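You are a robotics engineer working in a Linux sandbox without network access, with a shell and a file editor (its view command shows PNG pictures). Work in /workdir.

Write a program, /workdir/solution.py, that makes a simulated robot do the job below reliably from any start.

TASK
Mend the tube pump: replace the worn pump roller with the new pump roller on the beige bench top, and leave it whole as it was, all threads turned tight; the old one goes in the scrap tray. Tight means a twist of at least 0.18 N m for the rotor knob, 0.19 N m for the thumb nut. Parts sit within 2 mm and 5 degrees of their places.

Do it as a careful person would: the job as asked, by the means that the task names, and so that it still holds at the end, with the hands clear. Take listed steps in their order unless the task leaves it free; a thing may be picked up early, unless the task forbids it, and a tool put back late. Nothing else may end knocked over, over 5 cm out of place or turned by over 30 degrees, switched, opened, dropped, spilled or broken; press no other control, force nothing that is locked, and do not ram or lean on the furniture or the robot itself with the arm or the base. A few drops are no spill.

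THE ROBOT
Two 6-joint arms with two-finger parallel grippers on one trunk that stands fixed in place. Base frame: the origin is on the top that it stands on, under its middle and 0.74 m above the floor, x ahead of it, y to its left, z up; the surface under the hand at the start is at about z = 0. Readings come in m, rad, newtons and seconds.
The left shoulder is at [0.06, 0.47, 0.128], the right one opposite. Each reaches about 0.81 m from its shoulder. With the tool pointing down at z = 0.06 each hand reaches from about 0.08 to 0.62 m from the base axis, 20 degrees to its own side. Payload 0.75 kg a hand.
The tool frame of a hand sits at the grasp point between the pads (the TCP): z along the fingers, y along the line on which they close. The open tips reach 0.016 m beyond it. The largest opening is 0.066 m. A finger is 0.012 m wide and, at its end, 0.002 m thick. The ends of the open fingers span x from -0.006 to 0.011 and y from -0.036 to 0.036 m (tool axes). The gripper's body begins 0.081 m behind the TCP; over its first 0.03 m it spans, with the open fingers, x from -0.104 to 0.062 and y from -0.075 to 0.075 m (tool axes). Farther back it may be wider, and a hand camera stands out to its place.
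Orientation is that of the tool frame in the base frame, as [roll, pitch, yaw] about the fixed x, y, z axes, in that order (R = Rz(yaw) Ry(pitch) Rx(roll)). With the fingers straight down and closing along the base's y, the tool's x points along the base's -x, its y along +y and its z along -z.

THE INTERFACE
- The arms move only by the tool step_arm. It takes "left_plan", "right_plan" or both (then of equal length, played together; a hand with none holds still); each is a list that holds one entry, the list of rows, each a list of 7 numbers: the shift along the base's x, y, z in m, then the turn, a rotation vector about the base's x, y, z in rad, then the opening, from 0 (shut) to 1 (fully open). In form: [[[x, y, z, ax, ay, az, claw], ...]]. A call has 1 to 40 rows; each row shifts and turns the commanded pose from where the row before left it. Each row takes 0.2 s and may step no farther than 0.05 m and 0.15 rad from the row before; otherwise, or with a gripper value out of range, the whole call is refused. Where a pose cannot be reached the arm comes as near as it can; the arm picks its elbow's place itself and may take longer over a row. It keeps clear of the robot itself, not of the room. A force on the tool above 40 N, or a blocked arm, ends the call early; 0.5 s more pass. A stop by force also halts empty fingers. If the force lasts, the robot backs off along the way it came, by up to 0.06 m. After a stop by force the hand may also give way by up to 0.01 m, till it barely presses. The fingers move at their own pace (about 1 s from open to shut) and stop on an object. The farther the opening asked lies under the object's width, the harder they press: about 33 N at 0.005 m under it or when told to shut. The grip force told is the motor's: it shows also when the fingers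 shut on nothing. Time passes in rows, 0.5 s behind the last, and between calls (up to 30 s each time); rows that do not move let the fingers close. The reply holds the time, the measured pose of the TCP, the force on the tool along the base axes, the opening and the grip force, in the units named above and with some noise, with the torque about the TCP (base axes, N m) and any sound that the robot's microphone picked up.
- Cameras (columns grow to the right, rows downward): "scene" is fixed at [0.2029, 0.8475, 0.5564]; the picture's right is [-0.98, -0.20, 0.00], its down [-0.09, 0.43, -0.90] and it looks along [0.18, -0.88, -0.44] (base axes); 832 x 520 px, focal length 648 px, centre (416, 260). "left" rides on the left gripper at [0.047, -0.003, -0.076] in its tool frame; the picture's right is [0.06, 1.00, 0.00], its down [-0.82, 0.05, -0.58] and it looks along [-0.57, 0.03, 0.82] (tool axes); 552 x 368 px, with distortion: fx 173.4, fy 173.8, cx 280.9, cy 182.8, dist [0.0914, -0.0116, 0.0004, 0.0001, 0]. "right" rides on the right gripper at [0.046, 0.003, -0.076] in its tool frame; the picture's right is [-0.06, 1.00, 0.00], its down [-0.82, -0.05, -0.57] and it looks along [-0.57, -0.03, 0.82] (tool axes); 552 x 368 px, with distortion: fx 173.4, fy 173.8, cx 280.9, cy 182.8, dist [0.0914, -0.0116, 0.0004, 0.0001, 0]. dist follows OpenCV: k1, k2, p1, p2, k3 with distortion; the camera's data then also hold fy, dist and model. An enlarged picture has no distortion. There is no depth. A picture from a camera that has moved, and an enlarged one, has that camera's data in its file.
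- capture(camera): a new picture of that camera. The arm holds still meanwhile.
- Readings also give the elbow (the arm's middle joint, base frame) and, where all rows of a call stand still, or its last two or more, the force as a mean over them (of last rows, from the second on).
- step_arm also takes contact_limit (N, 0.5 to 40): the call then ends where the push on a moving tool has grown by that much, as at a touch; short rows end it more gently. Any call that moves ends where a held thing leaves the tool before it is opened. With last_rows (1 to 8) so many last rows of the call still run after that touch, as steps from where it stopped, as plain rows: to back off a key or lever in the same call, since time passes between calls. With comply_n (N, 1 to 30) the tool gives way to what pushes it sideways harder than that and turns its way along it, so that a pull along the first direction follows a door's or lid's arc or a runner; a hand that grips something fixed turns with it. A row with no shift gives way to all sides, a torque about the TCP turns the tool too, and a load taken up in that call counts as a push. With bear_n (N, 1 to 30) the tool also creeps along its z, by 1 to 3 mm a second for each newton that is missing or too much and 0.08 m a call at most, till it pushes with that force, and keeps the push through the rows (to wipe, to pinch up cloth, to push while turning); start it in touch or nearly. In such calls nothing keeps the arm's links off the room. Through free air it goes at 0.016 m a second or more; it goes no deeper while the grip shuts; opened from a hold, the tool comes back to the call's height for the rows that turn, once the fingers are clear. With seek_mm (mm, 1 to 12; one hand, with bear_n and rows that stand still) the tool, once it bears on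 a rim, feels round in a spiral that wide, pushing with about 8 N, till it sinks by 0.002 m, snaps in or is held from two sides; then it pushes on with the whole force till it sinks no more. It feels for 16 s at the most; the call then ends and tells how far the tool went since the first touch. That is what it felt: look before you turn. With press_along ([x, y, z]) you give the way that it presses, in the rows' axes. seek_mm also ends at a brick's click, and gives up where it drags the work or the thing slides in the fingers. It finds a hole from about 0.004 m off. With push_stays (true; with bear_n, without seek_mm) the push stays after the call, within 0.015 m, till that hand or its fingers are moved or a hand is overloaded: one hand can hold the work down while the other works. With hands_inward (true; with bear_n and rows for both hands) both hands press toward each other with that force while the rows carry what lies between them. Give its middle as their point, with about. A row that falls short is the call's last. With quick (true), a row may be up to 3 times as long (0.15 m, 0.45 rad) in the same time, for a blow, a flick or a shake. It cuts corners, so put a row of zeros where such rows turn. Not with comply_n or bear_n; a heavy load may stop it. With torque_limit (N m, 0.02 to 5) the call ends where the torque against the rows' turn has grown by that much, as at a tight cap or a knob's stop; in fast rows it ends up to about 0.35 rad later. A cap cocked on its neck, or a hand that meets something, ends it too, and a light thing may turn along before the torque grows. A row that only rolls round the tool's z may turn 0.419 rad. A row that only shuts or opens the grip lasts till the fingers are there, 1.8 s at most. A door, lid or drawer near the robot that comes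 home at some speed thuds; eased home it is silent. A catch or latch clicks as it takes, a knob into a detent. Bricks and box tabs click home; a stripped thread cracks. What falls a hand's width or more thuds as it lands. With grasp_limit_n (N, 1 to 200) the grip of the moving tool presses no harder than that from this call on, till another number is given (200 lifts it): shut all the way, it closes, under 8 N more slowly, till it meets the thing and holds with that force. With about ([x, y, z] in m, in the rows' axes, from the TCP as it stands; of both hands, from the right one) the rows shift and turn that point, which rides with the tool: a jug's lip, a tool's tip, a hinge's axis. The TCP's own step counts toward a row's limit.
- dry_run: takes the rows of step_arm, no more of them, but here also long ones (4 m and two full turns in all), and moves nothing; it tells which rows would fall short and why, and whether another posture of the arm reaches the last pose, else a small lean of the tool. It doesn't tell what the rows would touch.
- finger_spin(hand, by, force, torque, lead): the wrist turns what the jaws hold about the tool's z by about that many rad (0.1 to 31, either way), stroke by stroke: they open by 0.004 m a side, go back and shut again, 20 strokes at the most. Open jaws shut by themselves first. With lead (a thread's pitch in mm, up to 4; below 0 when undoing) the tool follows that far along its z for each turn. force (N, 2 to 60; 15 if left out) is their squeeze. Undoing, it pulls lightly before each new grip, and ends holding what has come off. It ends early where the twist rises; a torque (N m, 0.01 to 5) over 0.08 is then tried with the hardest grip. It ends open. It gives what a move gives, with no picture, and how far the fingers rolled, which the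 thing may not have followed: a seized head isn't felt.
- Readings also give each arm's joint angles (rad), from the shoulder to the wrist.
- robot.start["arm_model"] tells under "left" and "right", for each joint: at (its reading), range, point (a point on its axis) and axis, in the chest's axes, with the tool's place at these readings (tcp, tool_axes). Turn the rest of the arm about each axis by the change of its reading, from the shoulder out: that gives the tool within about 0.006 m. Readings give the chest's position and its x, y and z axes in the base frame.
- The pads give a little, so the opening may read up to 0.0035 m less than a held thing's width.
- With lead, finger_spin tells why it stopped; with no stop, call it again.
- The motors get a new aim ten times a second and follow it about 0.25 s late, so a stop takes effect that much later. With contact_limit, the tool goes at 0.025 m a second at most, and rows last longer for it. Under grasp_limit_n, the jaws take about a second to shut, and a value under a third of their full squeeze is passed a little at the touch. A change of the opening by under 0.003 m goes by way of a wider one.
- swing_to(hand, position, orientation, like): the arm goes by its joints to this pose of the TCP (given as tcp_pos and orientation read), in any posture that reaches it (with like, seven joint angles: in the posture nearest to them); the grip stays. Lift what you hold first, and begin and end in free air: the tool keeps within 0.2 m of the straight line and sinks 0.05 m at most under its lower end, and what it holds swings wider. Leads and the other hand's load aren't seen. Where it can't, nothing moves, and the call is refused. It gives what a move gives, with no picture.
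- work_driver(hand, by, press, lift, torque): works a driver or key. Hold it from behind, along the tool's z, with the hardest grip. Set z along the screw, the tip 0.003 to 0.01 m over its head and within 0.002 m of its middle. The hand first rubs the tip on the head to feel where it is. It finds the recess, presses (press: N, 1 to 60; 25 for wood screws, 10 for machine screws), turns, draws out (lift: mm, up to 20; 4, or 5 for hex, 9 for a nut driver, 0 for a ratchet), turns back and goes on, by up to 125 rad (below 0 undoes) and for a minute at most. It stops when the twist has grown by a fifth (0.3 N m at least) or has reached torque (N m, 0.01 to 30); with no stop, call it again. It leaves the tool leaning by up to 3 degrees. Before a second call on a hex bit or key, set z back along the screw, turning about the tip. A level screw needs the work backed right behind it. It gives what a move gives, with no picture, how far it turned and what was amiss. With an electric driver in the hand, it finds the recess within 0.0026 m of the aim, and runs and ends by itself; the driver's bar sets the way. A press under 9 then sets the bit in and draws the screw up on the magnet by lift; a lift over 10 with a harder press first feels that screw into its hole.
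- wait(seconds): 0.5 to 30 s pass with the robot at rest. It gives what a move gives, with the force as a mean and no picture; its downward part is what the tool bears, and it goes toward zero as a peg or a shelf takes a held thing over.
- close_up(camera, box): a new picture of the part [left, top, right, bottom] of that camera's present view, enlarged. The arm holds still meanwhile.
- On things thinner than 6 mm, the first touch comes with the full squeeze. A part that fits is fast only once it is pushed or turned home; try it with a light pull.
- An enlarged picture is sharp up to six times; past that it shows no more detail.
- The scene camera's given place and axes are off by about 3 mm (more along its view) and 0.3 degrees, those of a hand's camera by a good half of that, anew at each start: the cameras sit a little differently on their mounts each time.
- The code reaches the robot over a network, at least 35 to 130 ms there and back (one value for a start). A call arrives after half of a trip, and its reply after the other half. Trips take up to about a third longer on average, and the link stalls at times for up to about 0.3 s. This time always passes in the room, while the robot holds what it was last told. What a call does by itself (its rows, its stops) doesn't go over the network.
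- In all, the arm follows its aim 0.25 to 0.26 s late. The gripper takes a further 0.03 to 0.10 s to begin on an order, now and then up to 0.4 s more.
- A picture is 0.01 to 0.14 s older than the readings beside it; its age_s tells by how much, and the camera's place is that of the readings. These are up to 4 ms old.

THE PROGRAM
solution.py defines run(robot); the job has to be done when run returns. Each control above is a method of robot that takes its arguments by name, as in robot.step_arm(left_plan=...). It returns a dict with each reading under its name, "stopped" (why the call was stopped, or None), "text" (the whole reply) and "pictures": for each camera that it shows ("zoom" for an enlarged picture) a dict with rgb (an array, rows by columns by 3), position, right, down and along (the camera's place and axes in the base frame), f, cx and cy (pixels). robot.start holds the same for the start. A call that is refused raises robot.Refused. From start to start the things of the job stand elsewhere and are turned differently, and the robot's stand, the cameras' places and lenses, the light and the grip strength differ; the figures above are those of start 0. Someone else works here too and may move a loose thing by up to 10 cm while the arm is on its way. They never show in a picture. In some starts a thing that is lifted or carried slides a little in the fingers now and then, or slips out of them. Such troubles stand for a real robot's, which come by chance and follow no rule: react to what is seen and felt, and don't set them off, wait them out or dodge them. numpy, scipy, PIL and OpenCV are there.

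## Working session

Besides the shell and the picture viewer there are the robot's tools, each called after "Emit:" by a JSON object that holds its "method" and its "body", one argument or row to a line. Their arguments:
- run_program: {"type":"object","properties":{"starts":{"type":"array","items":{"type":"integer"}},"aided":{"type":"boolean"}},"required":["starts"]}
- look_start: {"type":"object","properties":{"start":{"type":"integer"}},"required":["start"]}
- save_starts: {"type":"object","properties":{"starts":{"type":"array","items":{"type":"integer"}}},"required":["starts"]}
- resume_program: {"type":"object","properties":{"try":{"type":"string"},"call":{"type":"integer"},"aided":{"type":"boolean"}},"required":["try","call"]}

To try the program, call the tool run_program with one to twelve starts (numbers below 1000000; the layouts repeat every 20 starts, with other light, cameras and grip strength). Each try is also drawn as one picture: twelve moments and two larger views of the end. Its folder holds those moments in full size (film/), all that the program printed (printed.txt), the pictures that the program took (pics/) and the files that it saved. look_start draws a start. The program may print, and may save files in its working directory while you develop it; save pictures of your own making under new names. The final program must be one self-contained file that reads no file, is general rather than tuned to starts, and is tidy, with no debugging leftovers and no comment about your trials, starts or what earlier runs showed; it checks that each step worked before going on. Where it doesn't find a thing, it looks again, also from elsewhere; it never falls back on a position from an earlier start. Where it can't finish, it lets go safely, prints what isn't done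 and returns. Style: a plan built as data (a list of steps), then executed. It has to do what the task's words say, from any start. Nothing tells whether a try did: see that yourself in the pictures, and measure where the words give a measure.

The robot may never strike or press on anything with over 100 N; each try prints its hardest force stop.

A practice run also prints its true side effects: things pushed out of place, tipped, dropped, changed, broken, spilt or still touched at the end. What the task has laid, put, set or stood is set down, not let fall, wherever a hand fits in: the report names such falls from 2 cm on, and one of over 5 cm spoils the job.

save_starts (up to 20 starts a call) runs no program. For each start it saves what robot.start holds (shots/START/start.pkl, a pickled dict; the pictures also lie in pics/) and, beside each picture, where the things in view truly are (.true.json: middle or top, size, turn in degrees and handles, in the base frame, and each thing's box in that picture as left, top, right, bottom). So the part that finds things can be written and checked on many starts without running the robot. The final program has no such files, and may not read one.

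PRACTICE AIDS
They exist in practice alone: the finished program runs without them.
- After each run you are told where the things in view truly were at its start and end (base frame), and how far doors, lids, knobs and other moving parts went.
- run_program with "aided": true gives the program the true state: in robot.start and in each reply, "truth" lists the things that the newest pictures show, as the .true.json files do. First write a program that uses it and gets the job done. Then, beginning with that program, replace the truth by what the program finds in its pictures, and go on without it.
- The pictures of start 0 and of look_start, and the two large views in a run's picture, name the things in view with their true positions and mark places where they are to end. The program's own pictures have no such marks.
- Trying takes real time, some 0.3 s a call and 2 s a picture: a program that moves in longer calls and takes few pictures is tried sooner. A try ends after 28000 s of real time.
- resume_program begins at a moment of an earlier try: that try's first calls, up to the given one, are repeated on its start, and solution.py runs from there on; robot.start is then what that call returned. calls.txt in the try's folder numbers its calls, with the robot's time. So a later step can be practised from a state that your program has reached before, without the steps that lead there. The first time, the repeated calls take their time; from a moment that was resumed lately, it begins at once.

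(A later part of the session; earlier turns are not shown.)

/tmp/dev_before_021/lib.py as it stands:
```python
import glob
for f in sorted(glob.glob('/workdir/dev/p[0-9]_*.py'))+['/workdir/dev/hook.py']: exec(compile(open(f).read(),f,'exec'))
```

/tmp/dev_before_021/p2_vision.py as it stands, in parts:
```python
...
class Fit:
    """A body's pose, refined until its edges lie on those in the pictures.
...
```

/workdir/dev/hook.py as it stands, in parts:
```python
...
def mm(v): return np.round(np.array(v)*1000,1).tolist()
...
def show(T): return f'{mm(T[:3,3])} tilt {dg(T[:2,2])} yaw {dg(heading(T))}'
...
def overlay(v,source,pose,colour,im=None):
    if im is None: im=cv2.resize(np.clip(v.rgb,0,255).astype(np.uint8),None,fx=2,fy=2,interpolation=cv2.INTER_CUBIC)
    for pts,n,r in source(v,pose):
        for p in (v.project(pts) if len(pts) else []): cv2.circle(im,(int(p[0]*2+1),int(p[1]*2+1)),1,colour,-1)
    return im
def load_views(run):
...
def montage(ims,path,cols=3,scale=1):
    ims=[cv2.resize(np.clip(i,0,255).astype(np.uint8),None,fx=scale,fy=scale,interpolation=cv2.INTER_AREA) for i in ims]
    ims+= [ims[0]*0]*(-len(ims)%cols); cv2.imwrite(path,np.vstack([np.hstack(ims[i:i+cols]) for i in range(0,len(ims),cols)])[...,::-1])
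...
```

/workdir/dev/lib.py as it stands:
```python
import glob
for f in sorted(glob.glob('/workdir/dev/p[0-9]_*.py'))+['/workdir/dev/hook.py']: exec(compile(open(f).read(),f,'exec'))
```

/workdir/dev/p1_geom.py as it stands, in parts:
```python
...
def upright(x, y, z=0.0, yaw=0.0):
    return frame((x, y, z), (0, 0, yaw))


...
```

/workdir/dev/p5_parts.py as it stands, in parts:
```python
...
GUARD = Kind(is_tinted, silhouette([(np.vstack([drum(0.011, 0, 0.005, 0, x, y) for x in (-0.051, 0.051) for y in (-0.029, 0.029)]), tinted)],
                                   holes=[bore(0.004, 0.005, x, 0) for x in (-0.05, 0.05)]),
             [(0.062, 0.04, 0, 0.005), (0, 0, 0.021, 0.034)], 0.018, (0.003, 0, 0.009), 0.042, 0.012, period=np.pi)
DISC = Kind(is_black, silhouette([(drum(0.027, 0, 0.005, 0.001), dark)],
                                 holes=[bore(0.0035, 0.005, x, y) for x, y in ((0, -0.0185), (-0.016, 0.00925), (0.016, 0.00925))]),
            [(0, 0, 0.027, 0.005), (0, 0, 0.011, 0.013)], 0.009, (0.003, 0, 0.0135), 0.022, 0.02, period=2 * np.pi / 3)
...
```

```bash
cd /workdir; cat tmp/lg.py; cat tmp/tr.py; cat tmp/ed.py; grep -v "refit_held" runs/021_start14/trace.txt | sed -n '/===== take_off disc/,$p' | cut -c1-190 | head -150
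```

```text
import pickle,numpy as np,sys
np.set_printoptions(suppress=True,linewidth=200,precision=1)
L=pickle.load(open(sys.argv[1]+'/log.pkl','rb')); lo,hi=int(sys.argv[2]),int(sys.argv[3]); prev={}
for n,name,k,r in L:
    for s in('left','right'):
        if name=='step_arm' and s+'_plan' in k:
            rows=np.array(k[s+'_plan'][0]); p=np.array(r[s+'_tcp_pos'])*1000
            if lo<=n<=hi: print(n,s[0],len(rows),'cmd',rows[:,:3].sum(0)*1000,np.degrees(rows[:,3:6].sum(0)),'went',p-prev.get(s,p),'F',r[s+'_ft_force'],'gap',round(r[s+'_finger_gap']*1000,1),'q',np.round(np.array(r[s+'_joint angles'])[[0,1,3,4,5,6]],2).tolist(),[l[:90] for l in r['text'].split('\n') if 'reach' in l or 'stopped' in l or 'hear' in l or 'sound' in l] or '')
            prev[s]=p
    if name!='step_arm' and lo<=n<=hi: print(n,name)
"""tr.py run start name : true pose of a thing over the pictures"""
import pickle,sys
V=pickle.load(open(sys.argv[1]+'/views.pkl','rb')); lo,hi=int(sys.argv[3]),int(sys.argv[4]); last=None
for i,v in enumerate(V):
    if lo<=i<=hi:
        s=[(t['centre'],t['yaw'],t['tilt']) for t in v['truth'] if t['name']==sys.argv[2]]
        if s and s!=last: print(' v',i,'call',v['n'],'tcp',(v['tool'][:3,3]).round(3),'gap',round(v['gap']*1000,1),*s); last=s
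import re
def sub(path,old,new,n=1):
    s=open(path).read(); assert s.count(old)==n,(path,old,s.count(old)); open(path,'w').write(s.replace(old,new))
def put(path,name,new):
    """replace a function/method by name"""
    s=open(path).read(); m=re.search(r'^( *)def '+name+r'\(',s,re.M); assert m,name
    ind=m.group(1); rest=s[m.end():]
    e=re.search(r'\n\n+(?='+(ind+r'\S|' if ind else '')+r'\S)',rest); end=m.end()+(e.start() if e else len(rest.rstrip('\n')))
    open(path,'w').write(s[:m.start()]+new.strip('\n')+s[end:])
G,V,A,B,P,J=['/workdir/dev/'+n+'.py' for n in('p1_geom','p2_vision','p3_arm','p4_bench','p5_parts','p6_job')]
===== take_off disc
[246-246 t396] best_grip(disc) 0.1172 left [0.0, 3.0, 22.5] tilt [0.0, 0.0] yaw -90.0
      v35 fit_pump 0.79/284 moved [0.1, 0.2, 0.0] [0.0, -0.0, 0.0]
[246-262 t414] pick(disc) left
[262-262 t414] parking_spot(left disc) [376.0, 480.0, 0.0] tilt [0.0, 0.0] yaw -90.0 F[0.0, -1.0, -2.0] gap 21.3
      clutter 0
[267-271 t425] lower(left disc) 0.0015 F[-1.0, 0.0, 10.0] gap 21.3
      v39 sight 0.70/160 moved [0.6, -0.5, 1.9] [0.2, -0.0, -0.4]
[274-275 t428] sight(left disc) True F[-0.0, 0.0, -3.0] gap 42.3
[264-275 t428] set_down(left disc)  F[-0.0, 0.0, -3.0] gap 42.3
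STATE take_off_disc call 275
===== scrap worn roller
[275-275 t428] best_grip(worn roller) 1.5787 right [0.0, -0.1, 27.4] tilt [-3.7, 13.7] yaw -75.0
[275-275 t428] best_grip(worn roller) 1.5787 right [0.0, -0.1, 27.4] tilt [-3.7, 13.7] yaw -75.0
      v40 fit_pump 0.64/223 moved [0.6, -0.3, 0.5] [-0.3, -0.0, 0.1]
[275-289 t452] pick(worn roller) right
      clutter 0
[294-299 t463] lower(right worn roller) 0.0000 F[-1.0, -0.0, 6.0] gap 16.7
      v44 sight 0.93/97 moved [0.9, 0.1, -0.0] [-0.0, -0.3, -0.0]
[302-303 t466] sight(right worn roller) True F[0.0, -0.0, -2.0] gap 37.7
[291-303 t466] set_down(right worn roller)  F[0.0, -0.0, -2.0] gap 37.7
STATE scrap_worn_roller call 303
===== put_on new roller
[303-303 t466] best_grip(new roller) 1.1168 left [-0.0, 0.1, 27.4] tilt [0.0, -14.2] yaw 90.0
[303-303 t466] best_grip(new roller) 1.1168 left [-0.0, 0.1, 27.4] tilt [0.0, -14.2] yaw 90.0
      v45 sight 1.00/85 moved [0.6, 1.5, 0.4] [-0.0, -0.1, 0.0]
[305-306 t478] sight(left new roller) True F[-2.0, 1.0, 0.0] gap 38.2
      v46 sight 1.00/101 moved [0.6, 1.4, 0.5] [-0.0, -0.1, -0.0]
[307-308 t480] sight(left new roller) True F[1.0, 0.0, 1.0] gap 38.2
[303-314 t486] pick(new roller) left
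      v48 fit_pump 0.72/282 moved [-1.1, -0.2, -0.9] [0.1, 0.1, -0.2]
      v50 fit_pump 0.77/277 moved [-0.4, 0.2, -0.4] [-0.1, -0.0, 0.1]
[324-340 t509] lower(left new roller) 0.0039 F[0.0, 1.0, 6.0] gap 16.6
[340-341 t515] rock()  F[0.0, 1.0, 4.0] gap 16.8
[341-342 t516] lower(left new roller) 0.0011 F[-1.0, 1.0, 7.0] gap 16.8
[320-342 t516] touch_down(left new roller) 0.0011 F[-1.0, 1.0, 7.0] gap 16.8
[314-342 t516] insert(left new roller)  F[-1.0, 1.0, 7.0] gap 16.8
      v52 fit_pump 0.73/277 moved [0.1, -0.1, 0.5] [0.0, -0.0, -0.0]
      v52 check_seated 0.81/54 moved [-0.1, -0.5, 1.0] [-0.1, 0.1, -0.0]
[345-346 t520] check_seated(left new roller)  F[0.0, 0.0, -1.0] gap 28.8
STATE put_on_new_roller call 346
===== put_on disc
[346-346 t520] best_grip(disc) 0.1846 left [0.0, 3.0, 22.5] tilt [0.0, 0.0] yaw -90.0
[346-346 t520] best_grip(disc) 0.1846 left [0.0, 3.0, 22.5] tilt [0.0, 0.0] yaw -90.0
      v53 sight 0.66/135 moved [1.4, 1.0, -0.3] [0.0, 0.0, -14.1]
[347-348 t528] sight(left disc) True F[-2.0, 0.0, -1.0] gap 41.8
      v54 sight 0.70/164 moved [-1.0, -0.9, 0.1] [0.0, -0.0, -8.3]
[349-350 t530] sight(left disc) True F[0.0, 0.0, 0.0] gap 41.8
[346-356 t536] pick(disc) left
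      v56 fit_pump 0.68/232 moved [0.6, 0.2, 0.3] [0.1, -0.3, -0.0]
      v58 fit_pump 0.69/228 moved [-0.3, -0.1, -0.2] [0.1, -0.0, 0.0]
[366-377 t556] lower(left disc) 0.0117 F[0.0, -1.0, 6.0] gap 20.4
[377-378 t563] rock()  F[-0.0, -1.0, -1.0] gap 20.4
[378-382 t566] lower(left disc) 0.0050 F[1.0, -1.0, 6.0] gap 20.4
[362-382 t566] touch_down(left disc) 0.0050 F[1.0, -1.0, 6.0] gap 20.4
      v60 fit_pump 0.77/249 moved [0.3, 0.0, 0.5] [0.1, -0.1, -0.0]
[392-404 t583] lower(left disc) 0.0046 F[1.0, -1.0, 6.0] gap 20.4
[404-405 t590] rock()  F[1.0, -2.0, -1.0] gap 20.4
[405-408 t592] lower(left disc) 0.0047 F[0.0, 1.0, 9.0] gap 20.4
[386-408 t592] touch_down(left disc) 0.0047 F[0.0, 1.0, 9.0] gap 20.4
      v62 fit_pump 0.80/267 moved [-0.3, -0.1, -0.1] [0.1, 0.1, -0.0]
[415-424 t605] lower(left disc) 0.0112 F[1.0, -1.0, 6.0] gap 20.4
[424-425 t612] rock()  F[1.0, 0.0, 0.0] gap 20.4
[425-429 t615] lower(left disc) 0.0053 F[0.0, 2.0, 7.0] gap 20.4
[412-429 t615] touch_down(left disc) 0.0053 F[0.0, 2.0, 7.0] gap 20.4
      v64 fit_pump 0.80/275 moved [0.1, 0.2, -0.4] [-0.1, 0.1, -0.0]
[435-446 t628] lower(left disc) 0.0055 F[0.0, -1.0, 7.0] gap 20.4
[446-447 t635] rock()  F[0.0, -1.0, 3.0] gap 20.4
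[447-449 t637] lower(left disc) 0.0056 F[-0.0, 1.0, 9.0] gap 20.4
[433-449 t637] touch_down(left disc) 0.0056 F[-0.0, 1.0, 9.0] gap 20.4
      v66 fit_pump 0.79/273 moved [-0.1, -0.3, -0.0] [0.0, 0.1, -0.0]
[460-470 t653] lower(left disc) 0.0057 F[-1.0, 2.0, 9.0] gap 20.4
[470-471 t660] rock()  F[-1.0, 3.0, 8.0] gap 20.4
[471-472 t661] lower(left disc) 0.0048 F[0.0, 1.0, 11.0] gap 20.4
[454-472 t661] touch_down(left disc) 0.0048 F[0.0, 1.0, 11.0] gap 20.4
      v68 fit_pump 0.80/270 moved [0.1, 0.2, 0.3] [0.0, 0.0, -0.0]
[479-490 t676] lower(left disc) 0.0056 F[1.0, 0.0, 7.0] gap 20.3
[490-491 t682] rock()  F[0.0, -1.0, 3.0] gap 20.3
[491-493 t684] lower(left disc) 0.0053 F[-1.0, 0.0, 8.0] gap 20.3
[476-493 t684] touch_down(left disc) 0.0053 F[-1.0, 0.0, 8.0] gap 20.3
[356-495 t686] insert(left disc) RAISED Trouble the disc does not go on F[-1.0, 2.0, -1.0] gap 20.1
Trouble: the disc does not go on
[495-497 t688] comes_up(left) True F[-0.0, 2.0, -1.0] gap 20.1
[497-497 t688] parking_spot(left disc) [344.0, 208.0, 0.0] tilt [0.0, 0.0] yaw -150.0 F[-0.0, 2.0, -1.0] gap 20.1
      clutter 0
[502-507 t698] lower(left disc) 0.0007 F[-1.0, 1.0, 7.0] gap 20.4
      v72 sight 0.74/164 moved [-5.9, -0.7, 1.5] [0.1, 0.0, 0.9]
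      v72 sight 0.67/147 moved [-2.6, 2.3, 1.5] [0.1, 0.1, 0.9]
      v72 sight 0.67/147 moved [-2.0, 2.9, 1.5] [0.1, 0.1, -1.7]
      v72 sight 0.68/151 moved [-1.1, 3.3, 1.5] [0.2, -0.0, 7.6]
      v72 sight 0.69/152 moved [-0.2, 3.5, 1.5] [0.2, 0.0, -6.4]
      v72 sight 0.74/164 moved [0.7, 3.4, 1.5] [0.1, -0.0, 0.9]
      v72 sight 0.68/149 moved [1.6, 3.2, 1.5] [0.1, -0.1, 7.5]
      v72 sight 0.68/151 moved [2.3, 2.6, 1.5] [0.1, -0.1, -5.5]
      v72 sight 0.67/148 moved [2.9, 1.9, 1.5] [0.1, -0.1, -2.1]
      v72 sight 0.67/148 moved [3.3, 1.1, 1.5] [0.0, -0.2, 1.2]
[510-511 t702] sight(left disc) True F[-0.0, -0.0, -1.0] gap 42.3
[499-511 t702] set_down(left disc)  F[-0.0, -0.0, -1.0] gap 42.3
[495-513 t708] free_hands() 
===== look_round
      v73 calibrate_mount 0.94/90 moved [0.2, 0.0, -0.3] [0.0, 0.0, -0.0]
      v78 calibrate_mount 0.81/78 moved [0.2, -0.0, -0.4] [0.0, -0.0, -0.0]
      v87 sight 1.00/52 moved [-2.4, 0.2, -0.3] [-0.1, 0.0, 0.0]
[546-547 t763] sight(left left nut) True F[-1.0, 3.0, -3.0] gap 65.7
[544-547 t763] find(left nut) 
      v88 sight 1.00/51 moved [0.6, 1.1, -0.3] [-0.1, 0.0, 0.0]
[548-549 t765] sight(left right nut) True F[1.0, -1.0, 2.0] gap 65.7
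[547-549 t765] find(right nut) 
      v89 sight 0.91/148 moved [-0.7, -1.7, 0.9] [0.0, 0.0, -1.3]
[550-551 t767] sight(left guard) True F[2.0, -1.0, 2.0] gap 65.7
[549-551 t767] find(guard) 
      v90 sight 1.00/53 moved [-2.2, 1.6, -0.1] [-0.0, 0.0, -0.0]
[552-553 t770] sight(left knob) True F[0.0, 1.0, -1.0] gap 65.7
[551-553 t770] find(knob) 
      v91 sight 0.73/102 moved [-2.0, -0.0, 1.5] [0.1, 0.0, -1.0]
      v91 sight 0.66/93 moved [-0.7, 0.1, 1.6] [0.0, 0.1, -0.6]
      v91 sight 0.66/93 moved [-0.7, 0.3, 1.4] [0.1, 0.1, 2.2]
      v91 sight 0.69/97 moved [-0.6, 0.4, 1.5] [0.1, 0.1, 5.5]
      v91 sight 0.67/95 moved [-0.4, 0.6, 1.6] [0.1, 0.1, -4.0]
      v91 sight 0.73/102 moved [-0.3, 0.7, 1.5] [0.1, 0.0, -1.0]
      v91 sight 0.71/98 moved [-0.1, 0.7, 1.6] [0.1, -0.0, 4.9]
      v91 sight 0.67/95 moved [0.1, 0.7, 1.6] [0.1, -0.0, -6.9]
      v91 sight 0.67/93 moved [0.3, 0.7, 1.5] [0.1, -0.1, -2.4]
      v91 sight 0.66/93 moved [0.5, 0.6, 1.5] [0.1, -0.1, -0.2]
[554-555 t773] sight(left disc) True F[-1.0, 1.0, -2.0] gap 65.7
[553-555 t773] find(disc) 
[513-555 t773] look_round() 
STATE look_round_ call 555
===== put_on disc
[555-555 t773] best_grip(disc) 0.2004 left [0.0, 3.0, 22.5] tilt [0.0, 0.0] yaw -90.0
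[555-555 t773] best_grip(disc) 0.2004 left [0.0, 3.0, 22.5] tilt [0.0, 0.0] yaw -90.0
      v92 sight 0.66/143 moved [-2.2, -2.0, 0.0] [-0.1, -0.0, 20.3]
      v92 sight 0.64/137 moved [-1.8, 0.8, 0.1] [0.0, -0.0, -0.1]
      v92 sight 0.63/137 moved [-1.5, 1.2, 0.0] [0.0, -0.0, 14.8]
      v92 sight 0.67/143 moved [-1.2, 1.5, 0.1] [-0.0, -0.0, 8.9]
      v92 sight 0.68/145 moved [-0.7, 1.8, 0.1] [-0.0, -0.0, -5.5]
      v92 sight 0.66/146 moved [-0.2, 1.9, 0.1] [-0.0, -0.0, 0.5]
      v92 sight 0.69/150 moved [0.3, 1.9, 0.1] [-0.0, -0.0, 7.2]
      v92 sight 0.69/147 moved [0.8, 1.8, 0.1] [-0.0, -0.0, -6.9]
      v92 sight 0.64/140 moved [1.2, 1.5, 0.1] [-0.0, 0.0, -20.2]
      v92 sight 0.63/137 moved [1.5, 1.2, 0.1] [-0.0, 0.0, -0.1]
[556-557 t779] sight(left disc) True F[2.0, 0.0, 1.0] gap 41.8
      v93 sight 0.70/166 moved [-1.2, -0.9, -0.3] [-0.0, 0.0, 2.0]
      v93 sight 0.68/157 moved [-2.6, 1.3, -0.3] [0.0, 0.0, 15.1]
      v93 sight 0.70/162 moved [-2.2, 2.0, -0.3] [-0.0, -0.0, 2.4]
      v93 sight 0.69/160 moved [-1.6, 2.5, -0.3] [-0.0, 0.0, -8.9]
      v93 sight 0.69/161 moved [-0.9, 2.8, -0.3] [-0.0, 0.0, 15.2]
      v93 sight 0.71/166 moved [-0.2, 3.0, -0.3] [-0.0, 0.0, 1.8]
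      v93 sight 0.69/163 moved [0.6, 2.9, -0.3] [-0.0, 0.0, -12.3]
      v93 sight 0.67/157 moved [1.3, 2.6, -0.3] [0.0, 0.0, 0.9]
```

```bash
cd /workdir; cat > tmp/d1.py <<'E'
exec(open('/workdir/dev/lib.py').read())
V=load_views('runs/021_start14')
ims=[]
for i in (36,38,39,53,54,55,59,72,93):
    v=V[i]; im=None
    for who,p0,p1 in v.fits[:1] if hasattr(v,'fits') else []:
        pass
    f=[x for x in getattr(v,'fits',[]) if x[0]!='fit_pump']
    im=overlay(v,DISC.edges,f[0][2],(255,0,0)) if f else cv2.resize(v.rgb,None,fx=2,fy=2)
    t=[t for t in v.truth if t['name']=='rotor disc']
    print(i,[(x[0],show(x[2])) for x in f[:1]],[(x['centre'],x['yaw'],x['tilt']) for x in t])
    ims.append(im)
montage(ims,'tmp/a.png',3,0.55)
E
python3 tmp/d1.py
```

```text
36 [('refit_held', '[324.4, 52.6, 128.2] tilt [2.4, -0.1] yaw -89.5')] [([0.32, 0.05, 0.134], -90.0, 1)]
38 [('refit_held', '[378.3, 481.3, 44.9] tilt [-3.5, -0.3] yaw -90.1')] [([0.378, 0.478, 0.05], -91.0, 2)]
39 [('sight', '[376.9, 478.1, 1.9] tilt [-0.2, 0.0] yaw -90.5')] [([0.377, 0.476, 0.007], -91.0, 0)]
53 [('sight', '[378.0, 476.7, 1.5] tilt [-0.2, 0.0] yaw -104.6')] [([0.377, 0.476, 0.007], -91.0, 0)]
54 [('sight', '[377.3, 477.9, 1.7] tilt [-0.2, 0.0] yaw -112.9')] [([0.377, 0.476, 0.007], -91.0, 0)]
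55 [('refit_held', '[370.9, 478.8, 26.1] tilt [2.3, -0.1] yaw -112.9')] [([0.37, 0.477, 0.031], -92.0, 1)]
59 [('refit_held', '[326.0, 50.5, 126.1] tilt [-0.8, -0.1] yaw -89.0')] [([0.322, 0.048, 0.132], -68.0, 2)]
72 [('sight', '[350.2, 210.1, 1.5] tilt [-0.1, 0.1] yaw -149.4')] [([0.346, 0.208, 0.007], -150.0, 0)]
93 [('sight', '[351.0, 211.2, 1.3] tilt [-0.1, 0.0] yaw -128.2')] [([0.346, 0.208, 0.007], -150.0, 0)]
```

View /workdir/tmp/a.png

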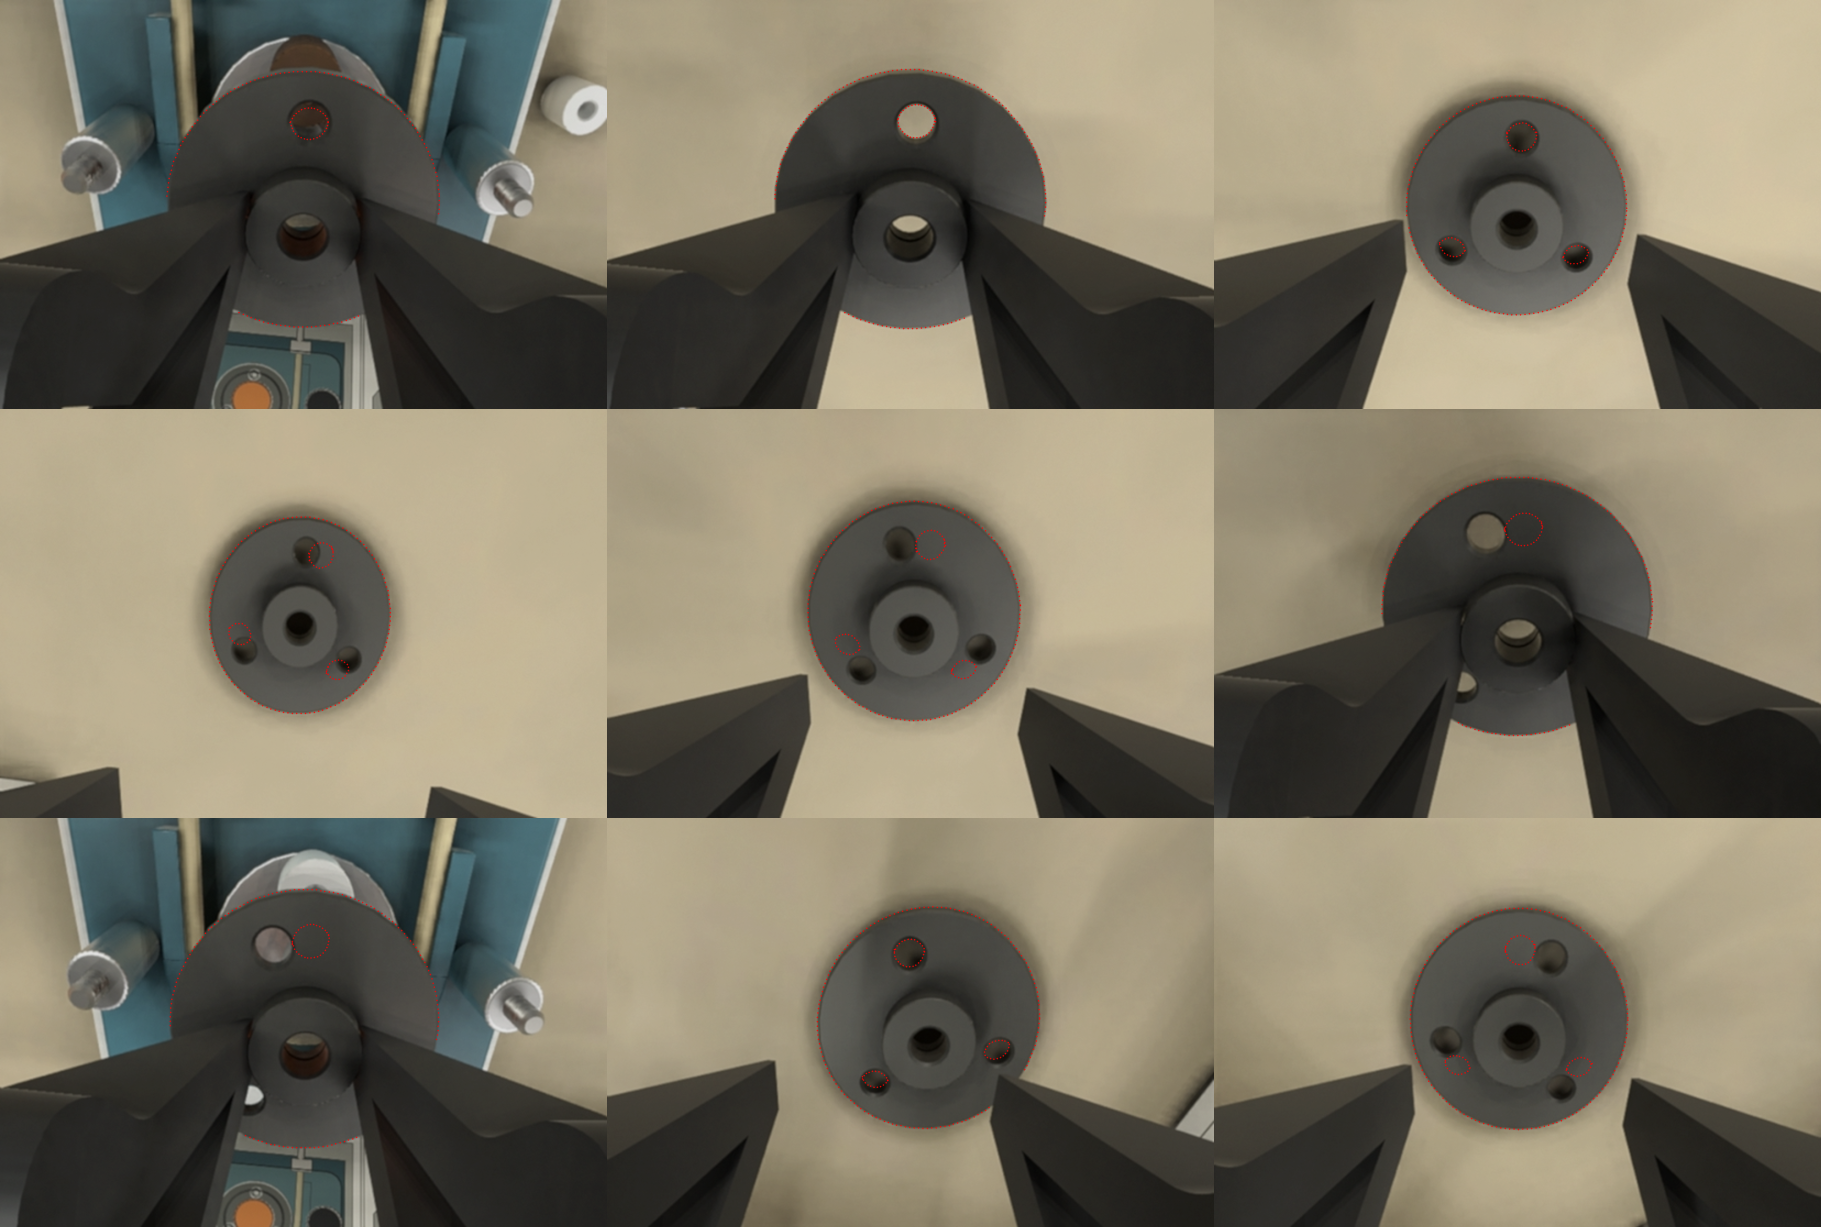

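```bash
cd /workdir; for s in 4 12; do echo "#### $s"; grep -v "refit_held\|  turn \|comes_up\|fit_pump" runs/021_start$s/trace.txt | grep -i "guard\|Trouble\|=====" | cut -c1-170 | head -60; python3 tmp/tr.py runs/021_start$s 'pump guard' 0 999 | cut -c1-150| tail -14; done
```

```text
#### 4
===== look_round
===== take_off left nut
===== take_off right nut
===== take_off guard
[151-151 t264] best_grip(guard) 0.3105 right [-0.2, 0.7, 27.5] tilt [-3.7, 13.7] yaw -75.0
[151-169 t282] pick(guard) right
[169-169 t282] parking_spot(right guard) [400.0, -344.0, 0.0] tilt [0.0, 0.0] yaw -90.0 F[-2.0, -2.0, -2.0] gap 39.9
[174-179 t294] lower(right guard) -0.0003 F[-2.0, -0.0, 7.0] gap 39.9
[182-183 t298] sight(right guard) True F[-0.0, 1.0, -1.0] gap 62.0
[171-183 t298] set_down(right guard)  F[-0.0, 1.0, -1.0] gap 62.0
STATE take_off_guard call 183
===== take_off knob
[188-210 t346] unscrew(right knob) RAISED Trouble the hand has strayed from the knob F[-1.0, 1.0, 0.0] gap 47.9
[183-210 t346] pick(knob) RAISED Trouble the hand has strayed from the knob
Trouble: the hand has strayed from the knob
===== look_round
[249-250 t414] sight(right guard) True F[-1.0, -1.0, -2.0] gap 65.8
[248-250 t414] find(guard) 
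===== take_off knob
===== take_off disc
Trouble: the right arm stopped: stopped in row 6 (right hand): the held thing left the tool; the commanded pose is now the measured one
===== look_round
[352-353 t583] sight(right guard) True F[-2.0, -0.0, -1.0] gap 66.1
[351-353 t583] find(guard) 
===== take_off disc
===== scrap worn roller
===== put_on new roller
===== put_on disc
===== put_on knob
===== tighten knob
===== put_on guard
[593-593 t897] best_grip(guard) 0.7181 right [0.0, 3.0, 27.0] tilt [0.0, 0.0] yaw -90.0
[593-593 t897] best_grip(guard) 0.7181 right [0.0, 3.0, 27.0] tilt [0.0, 0.0] yaw -90.0
[595-596 t907] sight(right guard) False F[-4.0, -3.0, -0.0] gap 61.9
[593-596 t907] pick(guard) RAISED Trouble the guard is not where it was
Trouble: the guard is not where it was
===== look_round
[635-636 t973] sight(right guard) True F[-2.0, -1.0, -2.0] gap 66.0
[634-636 t973] find(guard) 
===== put_on guard
[636-636 t973] best_grip(guard) 0.7252 right [0.0, 3.0, 27.0] tilt [0.0, 0.0] yaw -90.0
[636-636 t973] best_grip(guard) 0.7252 right [0.0, 3.0, 27.0] tilt [0.0, 0.0] yaw -90.0
[637-638 t983] sight(right guard) False F[-3.0, -2.0, 4.0] gap 61.7
[636-638 t983] pick(guard) RAISED Trouble the guard is not where it was
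Trouble: the guard is not where it was
===== look_round
[677-678 t1050] sight(right guard) False F[-3.0, -2.0, -3.0] gap 65.9
[679-680 t1052] sight(right guard) True F[2.0, 1.0, 2.0] gap 65.9
[676-680 t1052] find(guard) 
===== put_on guard
[680-680 t1052] best_grip(guard) 0.7284 right [0.0, 3.0, 27.0] tilt [0.0, 0.0] yaw -90.0
[680-680 t1052] best_grip(guard) 0.7284 right [0.0, 3.0, 27.0] tilt [0.0, 0.0] yaw -90.0
[681-682 t1062] sight(right guard) False F[2.0, 2.0, 7.0] gap 61.7
[680-682 t1062] pick(guard) RAISED Trouble the guard is not where it was
Trouble: the guard is not where it was
===== look_round
[721-722 t1130] sight(right guard) False F[-2.0, -0.0, -2.0] gap 65.8
[723-724 t1134] sight(right guard) False F[-3.0, -2.0, -3.0] gap 65.8
[726-727 t1140] sight(left guard) False F[-1.0, 1.0, -1.0] gap 65.8
[720-727 t1140] find(guard) 
 v 0 call 3 tcp [ 0.149 -0.35   0.325] gap 65.9 ([0.32, 0.0, 0.124], -90.0, 0)
 v 26 call 169 tcp [ 0.326 -0.008  0.154] gap 39.9 ([0.319, -0.002, 0.145], -90.0, 1)
 v 27 call 171 tcp [ 0.402 -0.343  0.181] gap 39.9 ([0.399, -0.335, 0.171], -91.0, 3)
 v 28 call 173 tcp [ 0.401 -0.346  0.072] gap 39.9 ([0.399, -0.338, 0.061], -91.0, 3)
 v 29 call 183 tcp [ 0.397 -0.345  0.076] gap 62.0 ([0.4, -0.337, 0.017], -90.0, 0)
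#### 12
===== look_round
===== take_off left nut
===== take_off right nut
===== take_off guard
[156-156 t252] best_grip(guard) 0.1142 left [0.0, 3.0, 27.0] tilt [0.0, 0.0] yaw -90.0
[156-166 t267] pick(guard) left
[166-166 t267] parking_spot(left guard) [328.0, 504.0, 0.0] tilt [0.0, 0.0] yaw -75.0 F[-2.0, 1.0, -2.0] gap 41.1
[171-175 t278] lower(left guard) 0.0013 F[-2.0, 1.0, 7.0] gap 41.1
[178-179 t282] sight(left guard) True F[1.0, -0.0, -2.0] gap 62.2
[168-179 t282] set_down(left guard)  F[1.0, -0.0, -2.0] gap 62.2
STATE take_off_guard call 179
===== take_off knob
===== take_off disc
===== scrap worn roller
===== put_on new roller
[300-305 t466] pick(new roller) RAISED Trouble the new roller is not where it was
Trouble: the new roller is not where it was
===== look_round
[346-347 t533] sight(left guard) False F[-4.0, 3.0, -3.0] gap 66.0
[344-347 t533] find(guard) 
===== put_on new roller
===== put_on disc
===== put_on knob
===== tighten knob
===== put_on guard
[536-536 t757] pick(guard) RAISED Trouble the guard was not found within reach
Trouble: the guard was not found within reach
===== look_round
[577-578 t821] sight(left guard) False F[-2.0, 1.0, -2.0] gap 65.9
[575-578 t821] find(guard) 
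===== put_on guard
[578-578 t821] pick(guard) RAISED Trouble the guard was not found within reach
Trouble: the guard was not found within reach
===== look_round
[619-620 t883] sight(left guard) False F[-2.0, 0.0, -2.0] gap 65.9
[622-623 t890] sight(right guard) False F[-3.0, -2.0, -3.0] gap 65.6
[617-623 t890] find(guard) 
===== put_on guard
[623-623 t890] pick(guard) RAISED Trouble the guard was not found within reach
Trouble: the guard was not found within reach
===== look_round
[661-661 t947] find(guard) 
===== put_on guard
[661-661 t947] pick(guard) RAISED Trouble the guard was not found within reach
Trouble: the guard was not found within reach
===== look_round
[701-702 t1007] sight(left guard) False F[-2.0, 1.0, -3.0] gap 65.9
[699-702 t1007] find(guard) 
===== put_on guard
[702-702 t1007] pick(guard) RAISED Trouble the guard was not found within reach
Trouble: the guard was not found within reach
===== look_round
[743-744 t1070] sight(left guard) False F[-2.0, 1.0, -3.0] gap 65.9
[746-747 t1076] sight(right guard) False F[-2.0, -2.0, -2.0] gap 65.6
[741-747 t1076] find(guard) 
===== put_on guard
[747-747 t1076] pick(guard) RAISED Trouble the guard was not found within reach
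Trouble: the guard was not found within reach
Not done: put on guard; put on left nut; tighten left nut; put on right nut; tighten right nut; stand clear
 v 0 call 3 tcp [ 0.15  -0.35   0.327] gap 65.9 ([0.27, 0.05, 0.124], -90.0, 0)
 v 26 call 166 tcp [0.276 0.052 0.15 ] gap 41.1 ([0.269, 0.052, 0.141], -90.0, 1)
 v 27 call 168 tcp [0.329 0.5   0.178] gap 41.1 ([0.319, 0.499, 0.169], -72.0, 1)
 v 28 call 170 tcp [0.335 0.506 0.071] gap 41.1 ([0.325, 0.505, 0.062], -72.0, 1)
 v 29 call 179 tcp [0.325 0.504 0.077] gap 62.2 ([0.32, 0.502, 0.017], -73.0, 0)
```

```bash
cd /workdir; grep -n "sight" runs/021_start4/trace.txt | grep -B10 "guard" | grep -v "^--" | cut -c1-120 | awk '/v[0-9]+ sight/{print $2,$4}' | tr '\n' ';' | cut -c1-900; echo; grep -B3 "sight(.* guard) False" runs/021_start4/trace.txt | cut -c1-110 | head -20;  grep -B2 "sight(.* guard) False" runs/021_start12/trace.txt | cut -c1-110 | head -8
```

```text
v14 1.00/40;v19 0.82/91;v24 0.90/101;v29 0.86/198;v47 0.20/37;v47 0.87/33;v47 0.86/32;v47 0.08/4;v47 0.02/1;v47 0.05/3;v47 0.04/2;v47 0.03/1;v47 0.84/31;v47 0.87/33;v72 0.13/9;v72 0.51/84;v72 0.51/84;v72 0.05/9;v72 0.03/6;v72 0.22/41;v72 0.27/46;v72 0.04/6;v72 0.48/78;v72 0.50/83;v109 0.20/36;v109 0.05/2;v109 0.00/0;v109 0.00/0;v109 0.00/0;v109 0.00/0;v109 0.00/0;v109 0.00/0;v109 0.00/0;v109 0.05/2;v126 0.15/14;v126 0.45/75;v126 0.07/12;v126 0.06/10;v126 0.05/9;v126 0.22/39;v126 0.28/50;v126 0.05/8;v126 0.44/73;v126 0.44/74;v127 0.18/35;v142 1.00/52;v143 1.00/52;v144 0.04/6;v145 0.17/16;v145 0.49/84;v145 0.47/82;v145 0.05/9;v145 0.03/6;v145 0.25/46;v145 0.20/37;v145 0.05/9;v145 0.50/85;v145 0.48/83;v146 0.20/37;v163 0.33/17;v163 0.48/79;v163 0.07/11;v163 0.04/7;v163 0.06/11;v163 0.21/38;v163 0.26/46;v163 0.03/6;v163 0.46/76;v163 0.48/79;v164 0.05/8;v165 0.04/7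;v182 0.83/39;v182 0.50/84;v

      v109 sight 0.00/0 moved [0.2, -0.1, 0.0] [0.0, 0.0, 0.0]
      v109 sight 0.00/0 moved [-0.0, -0.0, 0.0] [0.0, 0.0, -0.0]
      v109 sight 0.05/2 moved [0.0, -8.1, 0.1] [0.0, -0.0, -1.0]
[595-596 t907] sight(right guard) False F[-4.0, -3.0, -0.0] gap 61.9
--
[636-636 t973] best_grip(guard) 0.7252 right [0.0, 3.0, 27.0] tilt [0.0, 0.0] yaw -90.0
[636-636 t973] best_grip(guard) 0.7252 right [0.0, 3.0, 27.0] tilt [0.0, 0.0] yaw -90.0
      v127 sight 0.18/35 moved [-14.1, 8.6, 0.1] [0.0, -0.0, 0.6]
[637-638 t983] sight(right guard) False F[-3.0, -2.0, 4.0] gap 61.7
--
[675-676 t1046] sight(right right nut) True F[0.0, -2.0, -2.0] gap 65.9
[673-676 t1046] find(right nut) 
      v144 sight 0.04/6 moved [16.2, -8.1, -0.3] [0.0, -0.0, 3.6]
[677-678 t1050] sight(right guard) False F[-3.0, -2.0, -3.0] gap 65.9
--
[680-680 t1052] best_grip(guard) 0.7284 right [0.0, 3.0, 27.0] tilt [0.0, 0.0] yaw -90.0
[680-680 t1052] best_grip(guard) 0.7284 right [0.0, 3.0, 27.0] tilt [0.0, 0.0] yaw -90.0
      v146 sight 0.20/37 moved [-8.8, 12.3, 0.2] [0.0, -0.0, 0.0]
[681-682 t1062] sight(right guard) False F[2.0, 2.0, 7.0] gap 61.7
--
[341-344 t526] find(right nut) 
      v63 sight 0.03/4 moved [6.0, -0.9, 0.1] [-0.0, -0.0, 6.0]
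[346-347 t533] sight(left guard) False F[-4.0, 3.0, -3.0] gap 66.0
--
[572-575 t816] find(right nut) 
      v109 sight 0.04/7 moved [3.8, 9.9, 0.1] [-0.0, 0.0, -2.6]
[577-578 t821] sight(left guard) False F[-2.0, 1.0, -2.0] gap 65.9
--
```

```bash
cd /workdir; cat > tmp/d2.py <<'E'
exec(open('/workdir/dev/lib.py').read())
ims=[]
for run,idx in (('runs/021_start4',(29,72,109,127,145)),('runs/021_start12',(29,63,109,56))):
  V=load_views(run)
  for i in idx:
    v=V[i]
    t=[t for t in v.truth if t['name']=='pump guard']
    im=cv2.resize(np.clip(v.rgb,0,255).astype(np.uint8),None,fx=2,fy=2)
    if t: im=overlay(v,GUARD.edges,upright(*t[0]['centre'][:2],0,np.radians(t[0]['yaw'])),(255,0,0))
    print(i,v.gains,[(x['centre'],x['yaw'],x['tilt']) for x in t],im.shape)
    ims.append(im[:736,:1104])
montage(ims,'tmp/a.png',3,0.55)
E
python3 tmp/d2.py
```

```text
29 [1.0383 1.1195 1.1746] [([0.4, -0.337, 0.017], -90.0, 0)] (744, 1104, 3)
72 [1.0106 1.092  1.1473] [([0.4, -0.337, 0.017], -90.0, 0)] (744, 1104, 3)
109 [1.0106 1.092  1.1473] [([0.4, -0.337, 0.017], -90.0, 0)] (744, 1104, 3)
127 [0.9845 1.0659 1.1128] [([0.4, -0.337, 0.017], -90.0, 0)] (744, 1104, 3)
145 [1.0383 1.1195 1.1746] [([0.4, -0.337, 0.017], -90.0, 0)] (744, 1104, 3)
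29 [0.9744 0.9519 0.908 ] [([0.32, 0.502, 0.017], -73.0, 0)] (744, 1104, 3)
63 [0.9896 0.9674 0.9193] [([0.32, 0.502, 0.017], -73.0, 0)] (744, 1104, 3)
109 [1.016  0.9889 0.9427] [([0.32, 0.502, 0.017], -73.0, 0)] (744, 1104, 3)
56 [0.9744 0.9519 0.908 ] [([0.32, 0.502, 0.017], -73.0, 0)] (744, 1104, 3)
```

View /workdir/tmp/a.png

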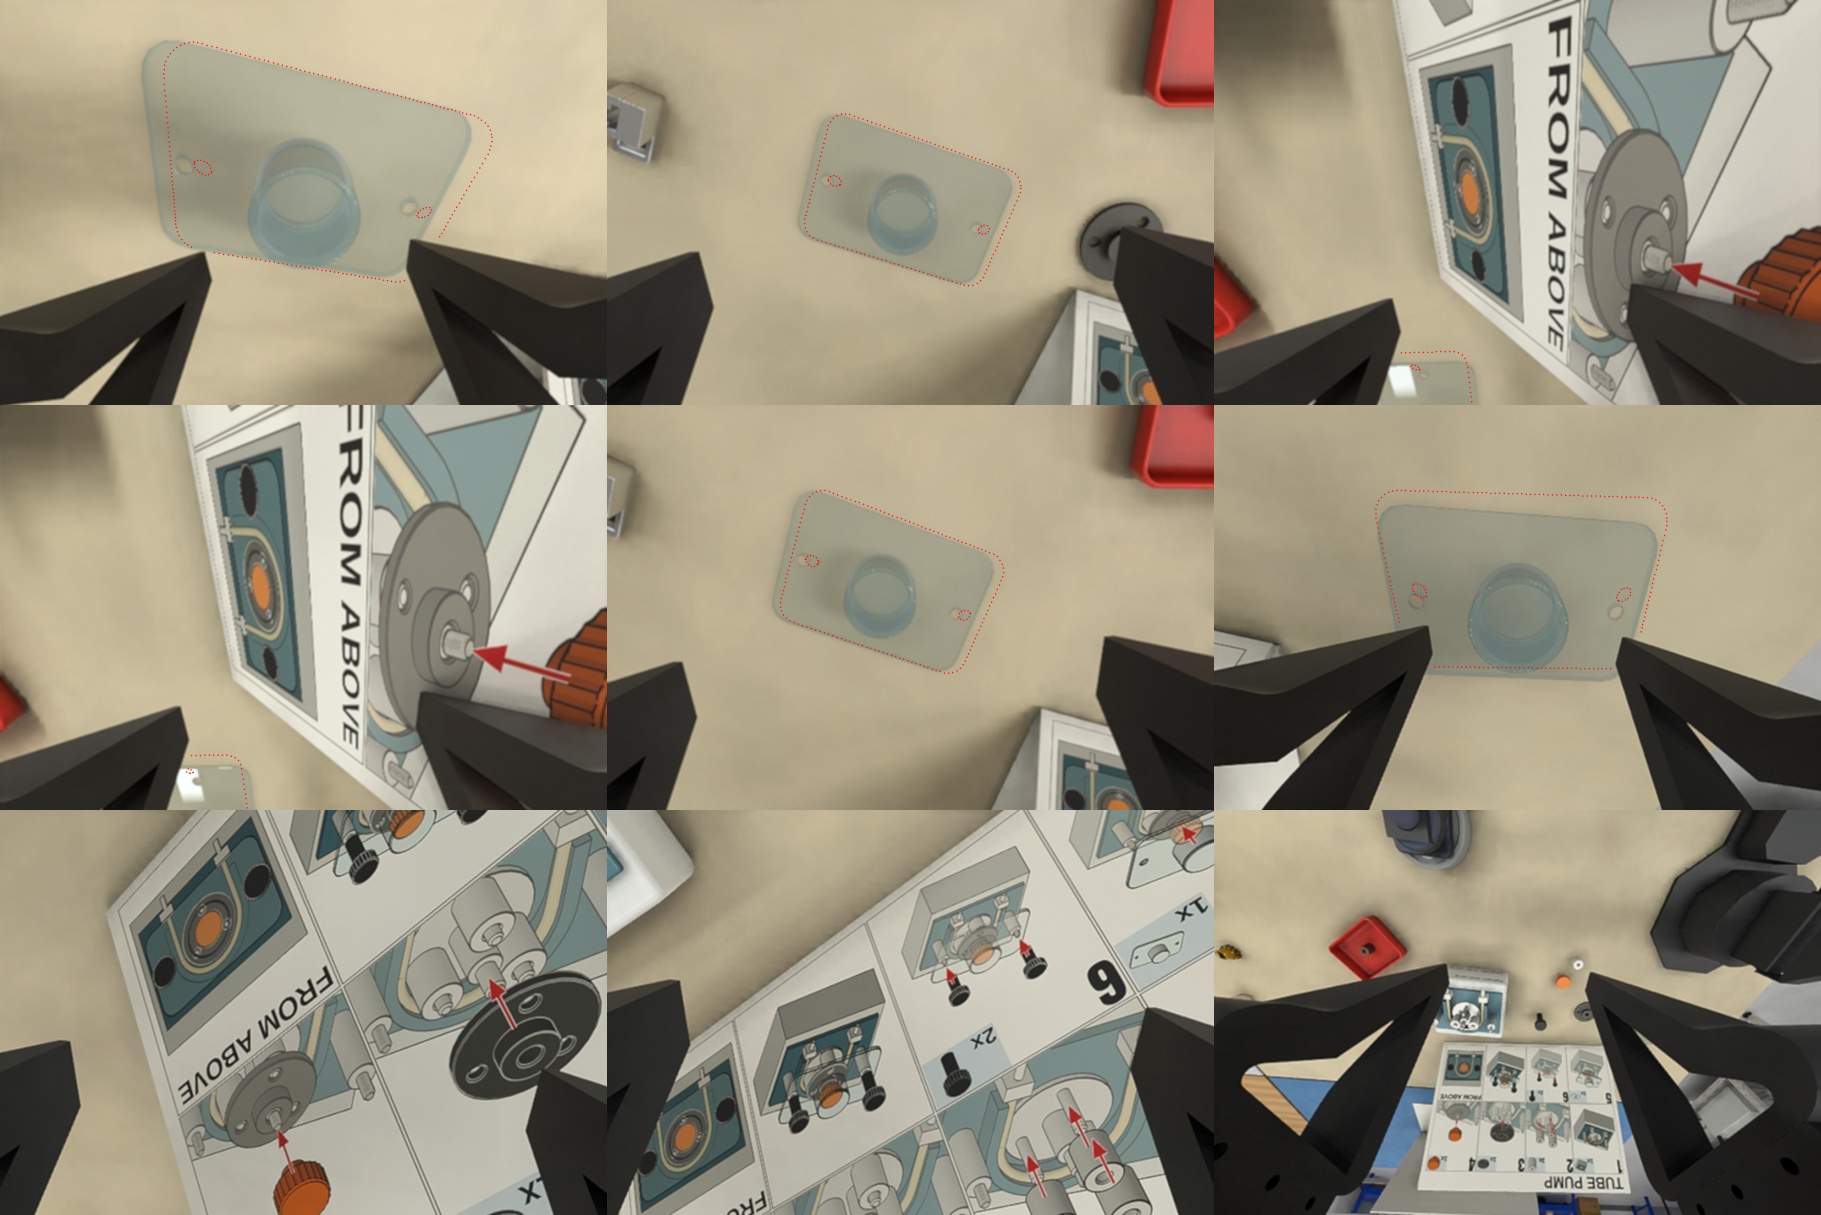

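```bash
cd /workdir; python3 tmp/lg.py runs/021_start4 590 598 | cut -c1-330; python3 - <<'E'
import pickle
L=pickle.load(open('/workdir/runs/021_start4/log.pkl','rb'))
for n,name,k,r in L:
    if n in(594,595): print(n,name,r['text'][:900],'\n')
E
```

```text
590 r 1 cmd [ 0.  0. -0.] [-0.   0.1 -2.9] went [ 0.1 -0.1  0. ] F [3.3, 5.1, 5.8] gap 26.0 q [1.05, 0.67, 0.85, 0.03, 1.59, 0.61] 
591 r 1 cmd [0. 0. 0.] [0. 0. 0.] went [-1.7  0.6 -0.6] F [0.4, 1.4, -0.1] gap 48.0 q [1.06, 0.67, 0.86, 0.03, 1.59, 0.66] 
592 r 5 cmd [-0.5 -0.5 45.6] [0.  0.  0.6] went [-0.6 -1.3 50.6] F [-2.1, -5.0, -1.9] gap 48.0 q [1.06, 0.69, 0.65, 0.03, 1.76, 0.66] 
593 close_up
594 r 22 cmd [ 158.9 -164.   -26.8] [   6.3   14.6 -109.4] went [ 158.1 -162.4  -19.8] F [1.1, 0.4, 7.3] gap 61.6 q [0.62, 0.6, 0.88, 0.03, 1.66, 2.14] 
595 swing_to
596 close_up
597 r 11 cmd [ -0.4  -0.6 154.3] [  9.9 -14.2   0.6] went [  0.2  -0.2 149.6] F [-4.3, -3.2, -2.8] gap 62.0 q [0.62, 0.55, 0.47, 0.03, 1.84, 2.14] 
598 l 1 cmd [ -0.1   0.1 -13.4] [ 0.1 -0.1 -0.3] went [ -0.9   2.3 -13.7] F [0.4, -0.8, 1.0] gap 28.8 q [0.96, -0.63, 1.81, -0.1, 1.96, 0.9] 
594 step_arm t: 905.8
left_tcp_pos: [0.1599, 0.3608, 0.3323]
left_orientation: [3.079, 0.073, 3.124]
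left_ft_force: [-0.1, -0.3, 0.4]
left_torque: [0.03, 0.0, 0.02]
left_finger_gap: 0.0288
left_grasp_force: 0.1
left_joint angles: [0.958, -0.616, 0.0, 1.761, -0.105, 2.002, 0.899]
left_elbow: [-0.0157, 0.5706, 0.403]
right_tcp_pos: [0.4767, -0.1624, 0.1699]
right_orientation: [-3.129, -0.026, 1.627]
right_ft_force: [1.1, 0.4, 7.3]
right_torque: [-0.04, -0.03, 0.0]
right_finger_gap: 0.0616
right_grasp_force: 0.0
right_joint angles: [0.625, 0.599, 0.0, 0.88, 0.028, 1.658, 2.142]
right_elbow: [0.2341, -0.342, 0.3445]
right joints allow a turn about the tool's z of: [0.873, -5.061]
chest position: [0.0001, 0.0002, 0.1281]
chest axes: [[1.0, 0.0, 0.0001], [0.0, 1.0, 0.0], [-0.0001, 0.0, 1.0]] 

595 swing_to t: 906.6
left_tcp_pos: [0.1599, 0.3608, 0.3323]
left_orientation: [3.079, 0.073, 3.124]
left_ft_force: [-0.3, 0.2, 0.1]
left_torque: [0.01, 0.0, 0.03]
left_finger_gap: 0.0288
left_grasp_force: 0.0
left_joint angles: [0.958, -0.616, 0.0, 1.761, -0.105, 2.002, 0.899]
left_elbow: [-0.0157, 0.5706, 0.403]
right_tcp_pos: [0.4753, -0.1631, 0.1674]
right_orientation: [-3.119, -0.021, 1.629]
right_ft_force: [-3.5, -2.7, -0.2]
right_torque: [0.02, -0.07, 0.01]
right_finger_gap: 0.0619
right_grasp_force: 0.0
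right_joint angles: [0.625, 0.602, 0.0, 0.885, 0.03, 1.663, 2.14]
right_elbow: [0.24, -0.3395, 0.343]
chest position: [0.0001, 0.0002, 0.1281]
chest axes: [[1.0, 0.0, 0.0], [0.0, 1.0, 0.0], [0.0, 0.0, 1.0]] 
```

```bash
cd /workdir; cat > tmp/d2.py <<'E'
exec(open('/workdir/dev/lib.py').read())
ims=[]
V=load_views('runs/021_start4')
for i in (47,72,126,145,163,182):
    v=V[i]
    fs=[(Fit([v],GUARD.edges,p1,[1e-5]*6,(2,)),p1) for who,p0,p1 in v.fits]
    print(i,[(round(f.share,2),f.count,mm(p[:2,3])) for f,p in fs if f.share>.45])
    f,p=max(fs,key=lambda x:x[0].share)
    ims.append(overlay(v,GUARD.edges,p,(255,0,0))[:736,:1104])
montage(ims,'tmp/a.png',3,0.55)
E
python3 tmp/d2.py
```

```text
47 [(0.49, 82, [400.4, -342.1]), (0.52, 86, [400.4, -342.0]), (0.49, 81, [400.4, -342.1]), (0.48, 79, [400.4, -342.1]), (0.84, 32, [478.8, -169.2]), (0.86, 32, [477.4, -169.2]), (0.84, 31, [480.2, -169.1]), (0.84, 32, [478.8, -169.2])]
72 [(0.67, 35, [482.1, -169.6]), (0.7, 37, [481.8, -169.6]), (0.5, 83, [401.1, -342.0]), (0.51, 83, [401.1, -342.0]), (0.48, 79, [401.1, -342.0]), (0.49, 81, [401.1, -342.0])]
126 [(0.59, 30, [474.4, -170.0]), (0.67, 38, [489.8, -170.0]), (0.65, 37, [489.5, -169.8]), (0.45, 76, [401.0, -342.4]), (0.46, 77, [401.0, -342.5])]
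145 [(0.5, 29, [487.7, -168.0]), (0.65, 37, [503.3, -167.1]), (0.5, 85, [401.2, -342.6]), (0.47, 81, [401.2, -342.6]), (0.49, 84, [401.2, -342.6]), (0.49, 84, [401.2, -342.6])]
163 [(0.47, 21, [489.3, -147.2]), (0.49, 80, [400.9, -342.2]), (0.46, 77, [400.9, -342.2]), (0.49, 82, [400.9, -342.2])]
182 [(0.83, 40, [491.6, -148.7]), (0.72, 36, [490.7, -148.9]), (0.8, 40, [492.0, -148.8]), (0.83, 39, [491.5, -148.7]), (0.5, 84, [401.8, -343.1]), (0.46, 77, [401.8, -343.1]), (0.51, 85, [401.8, -343.1])]
```

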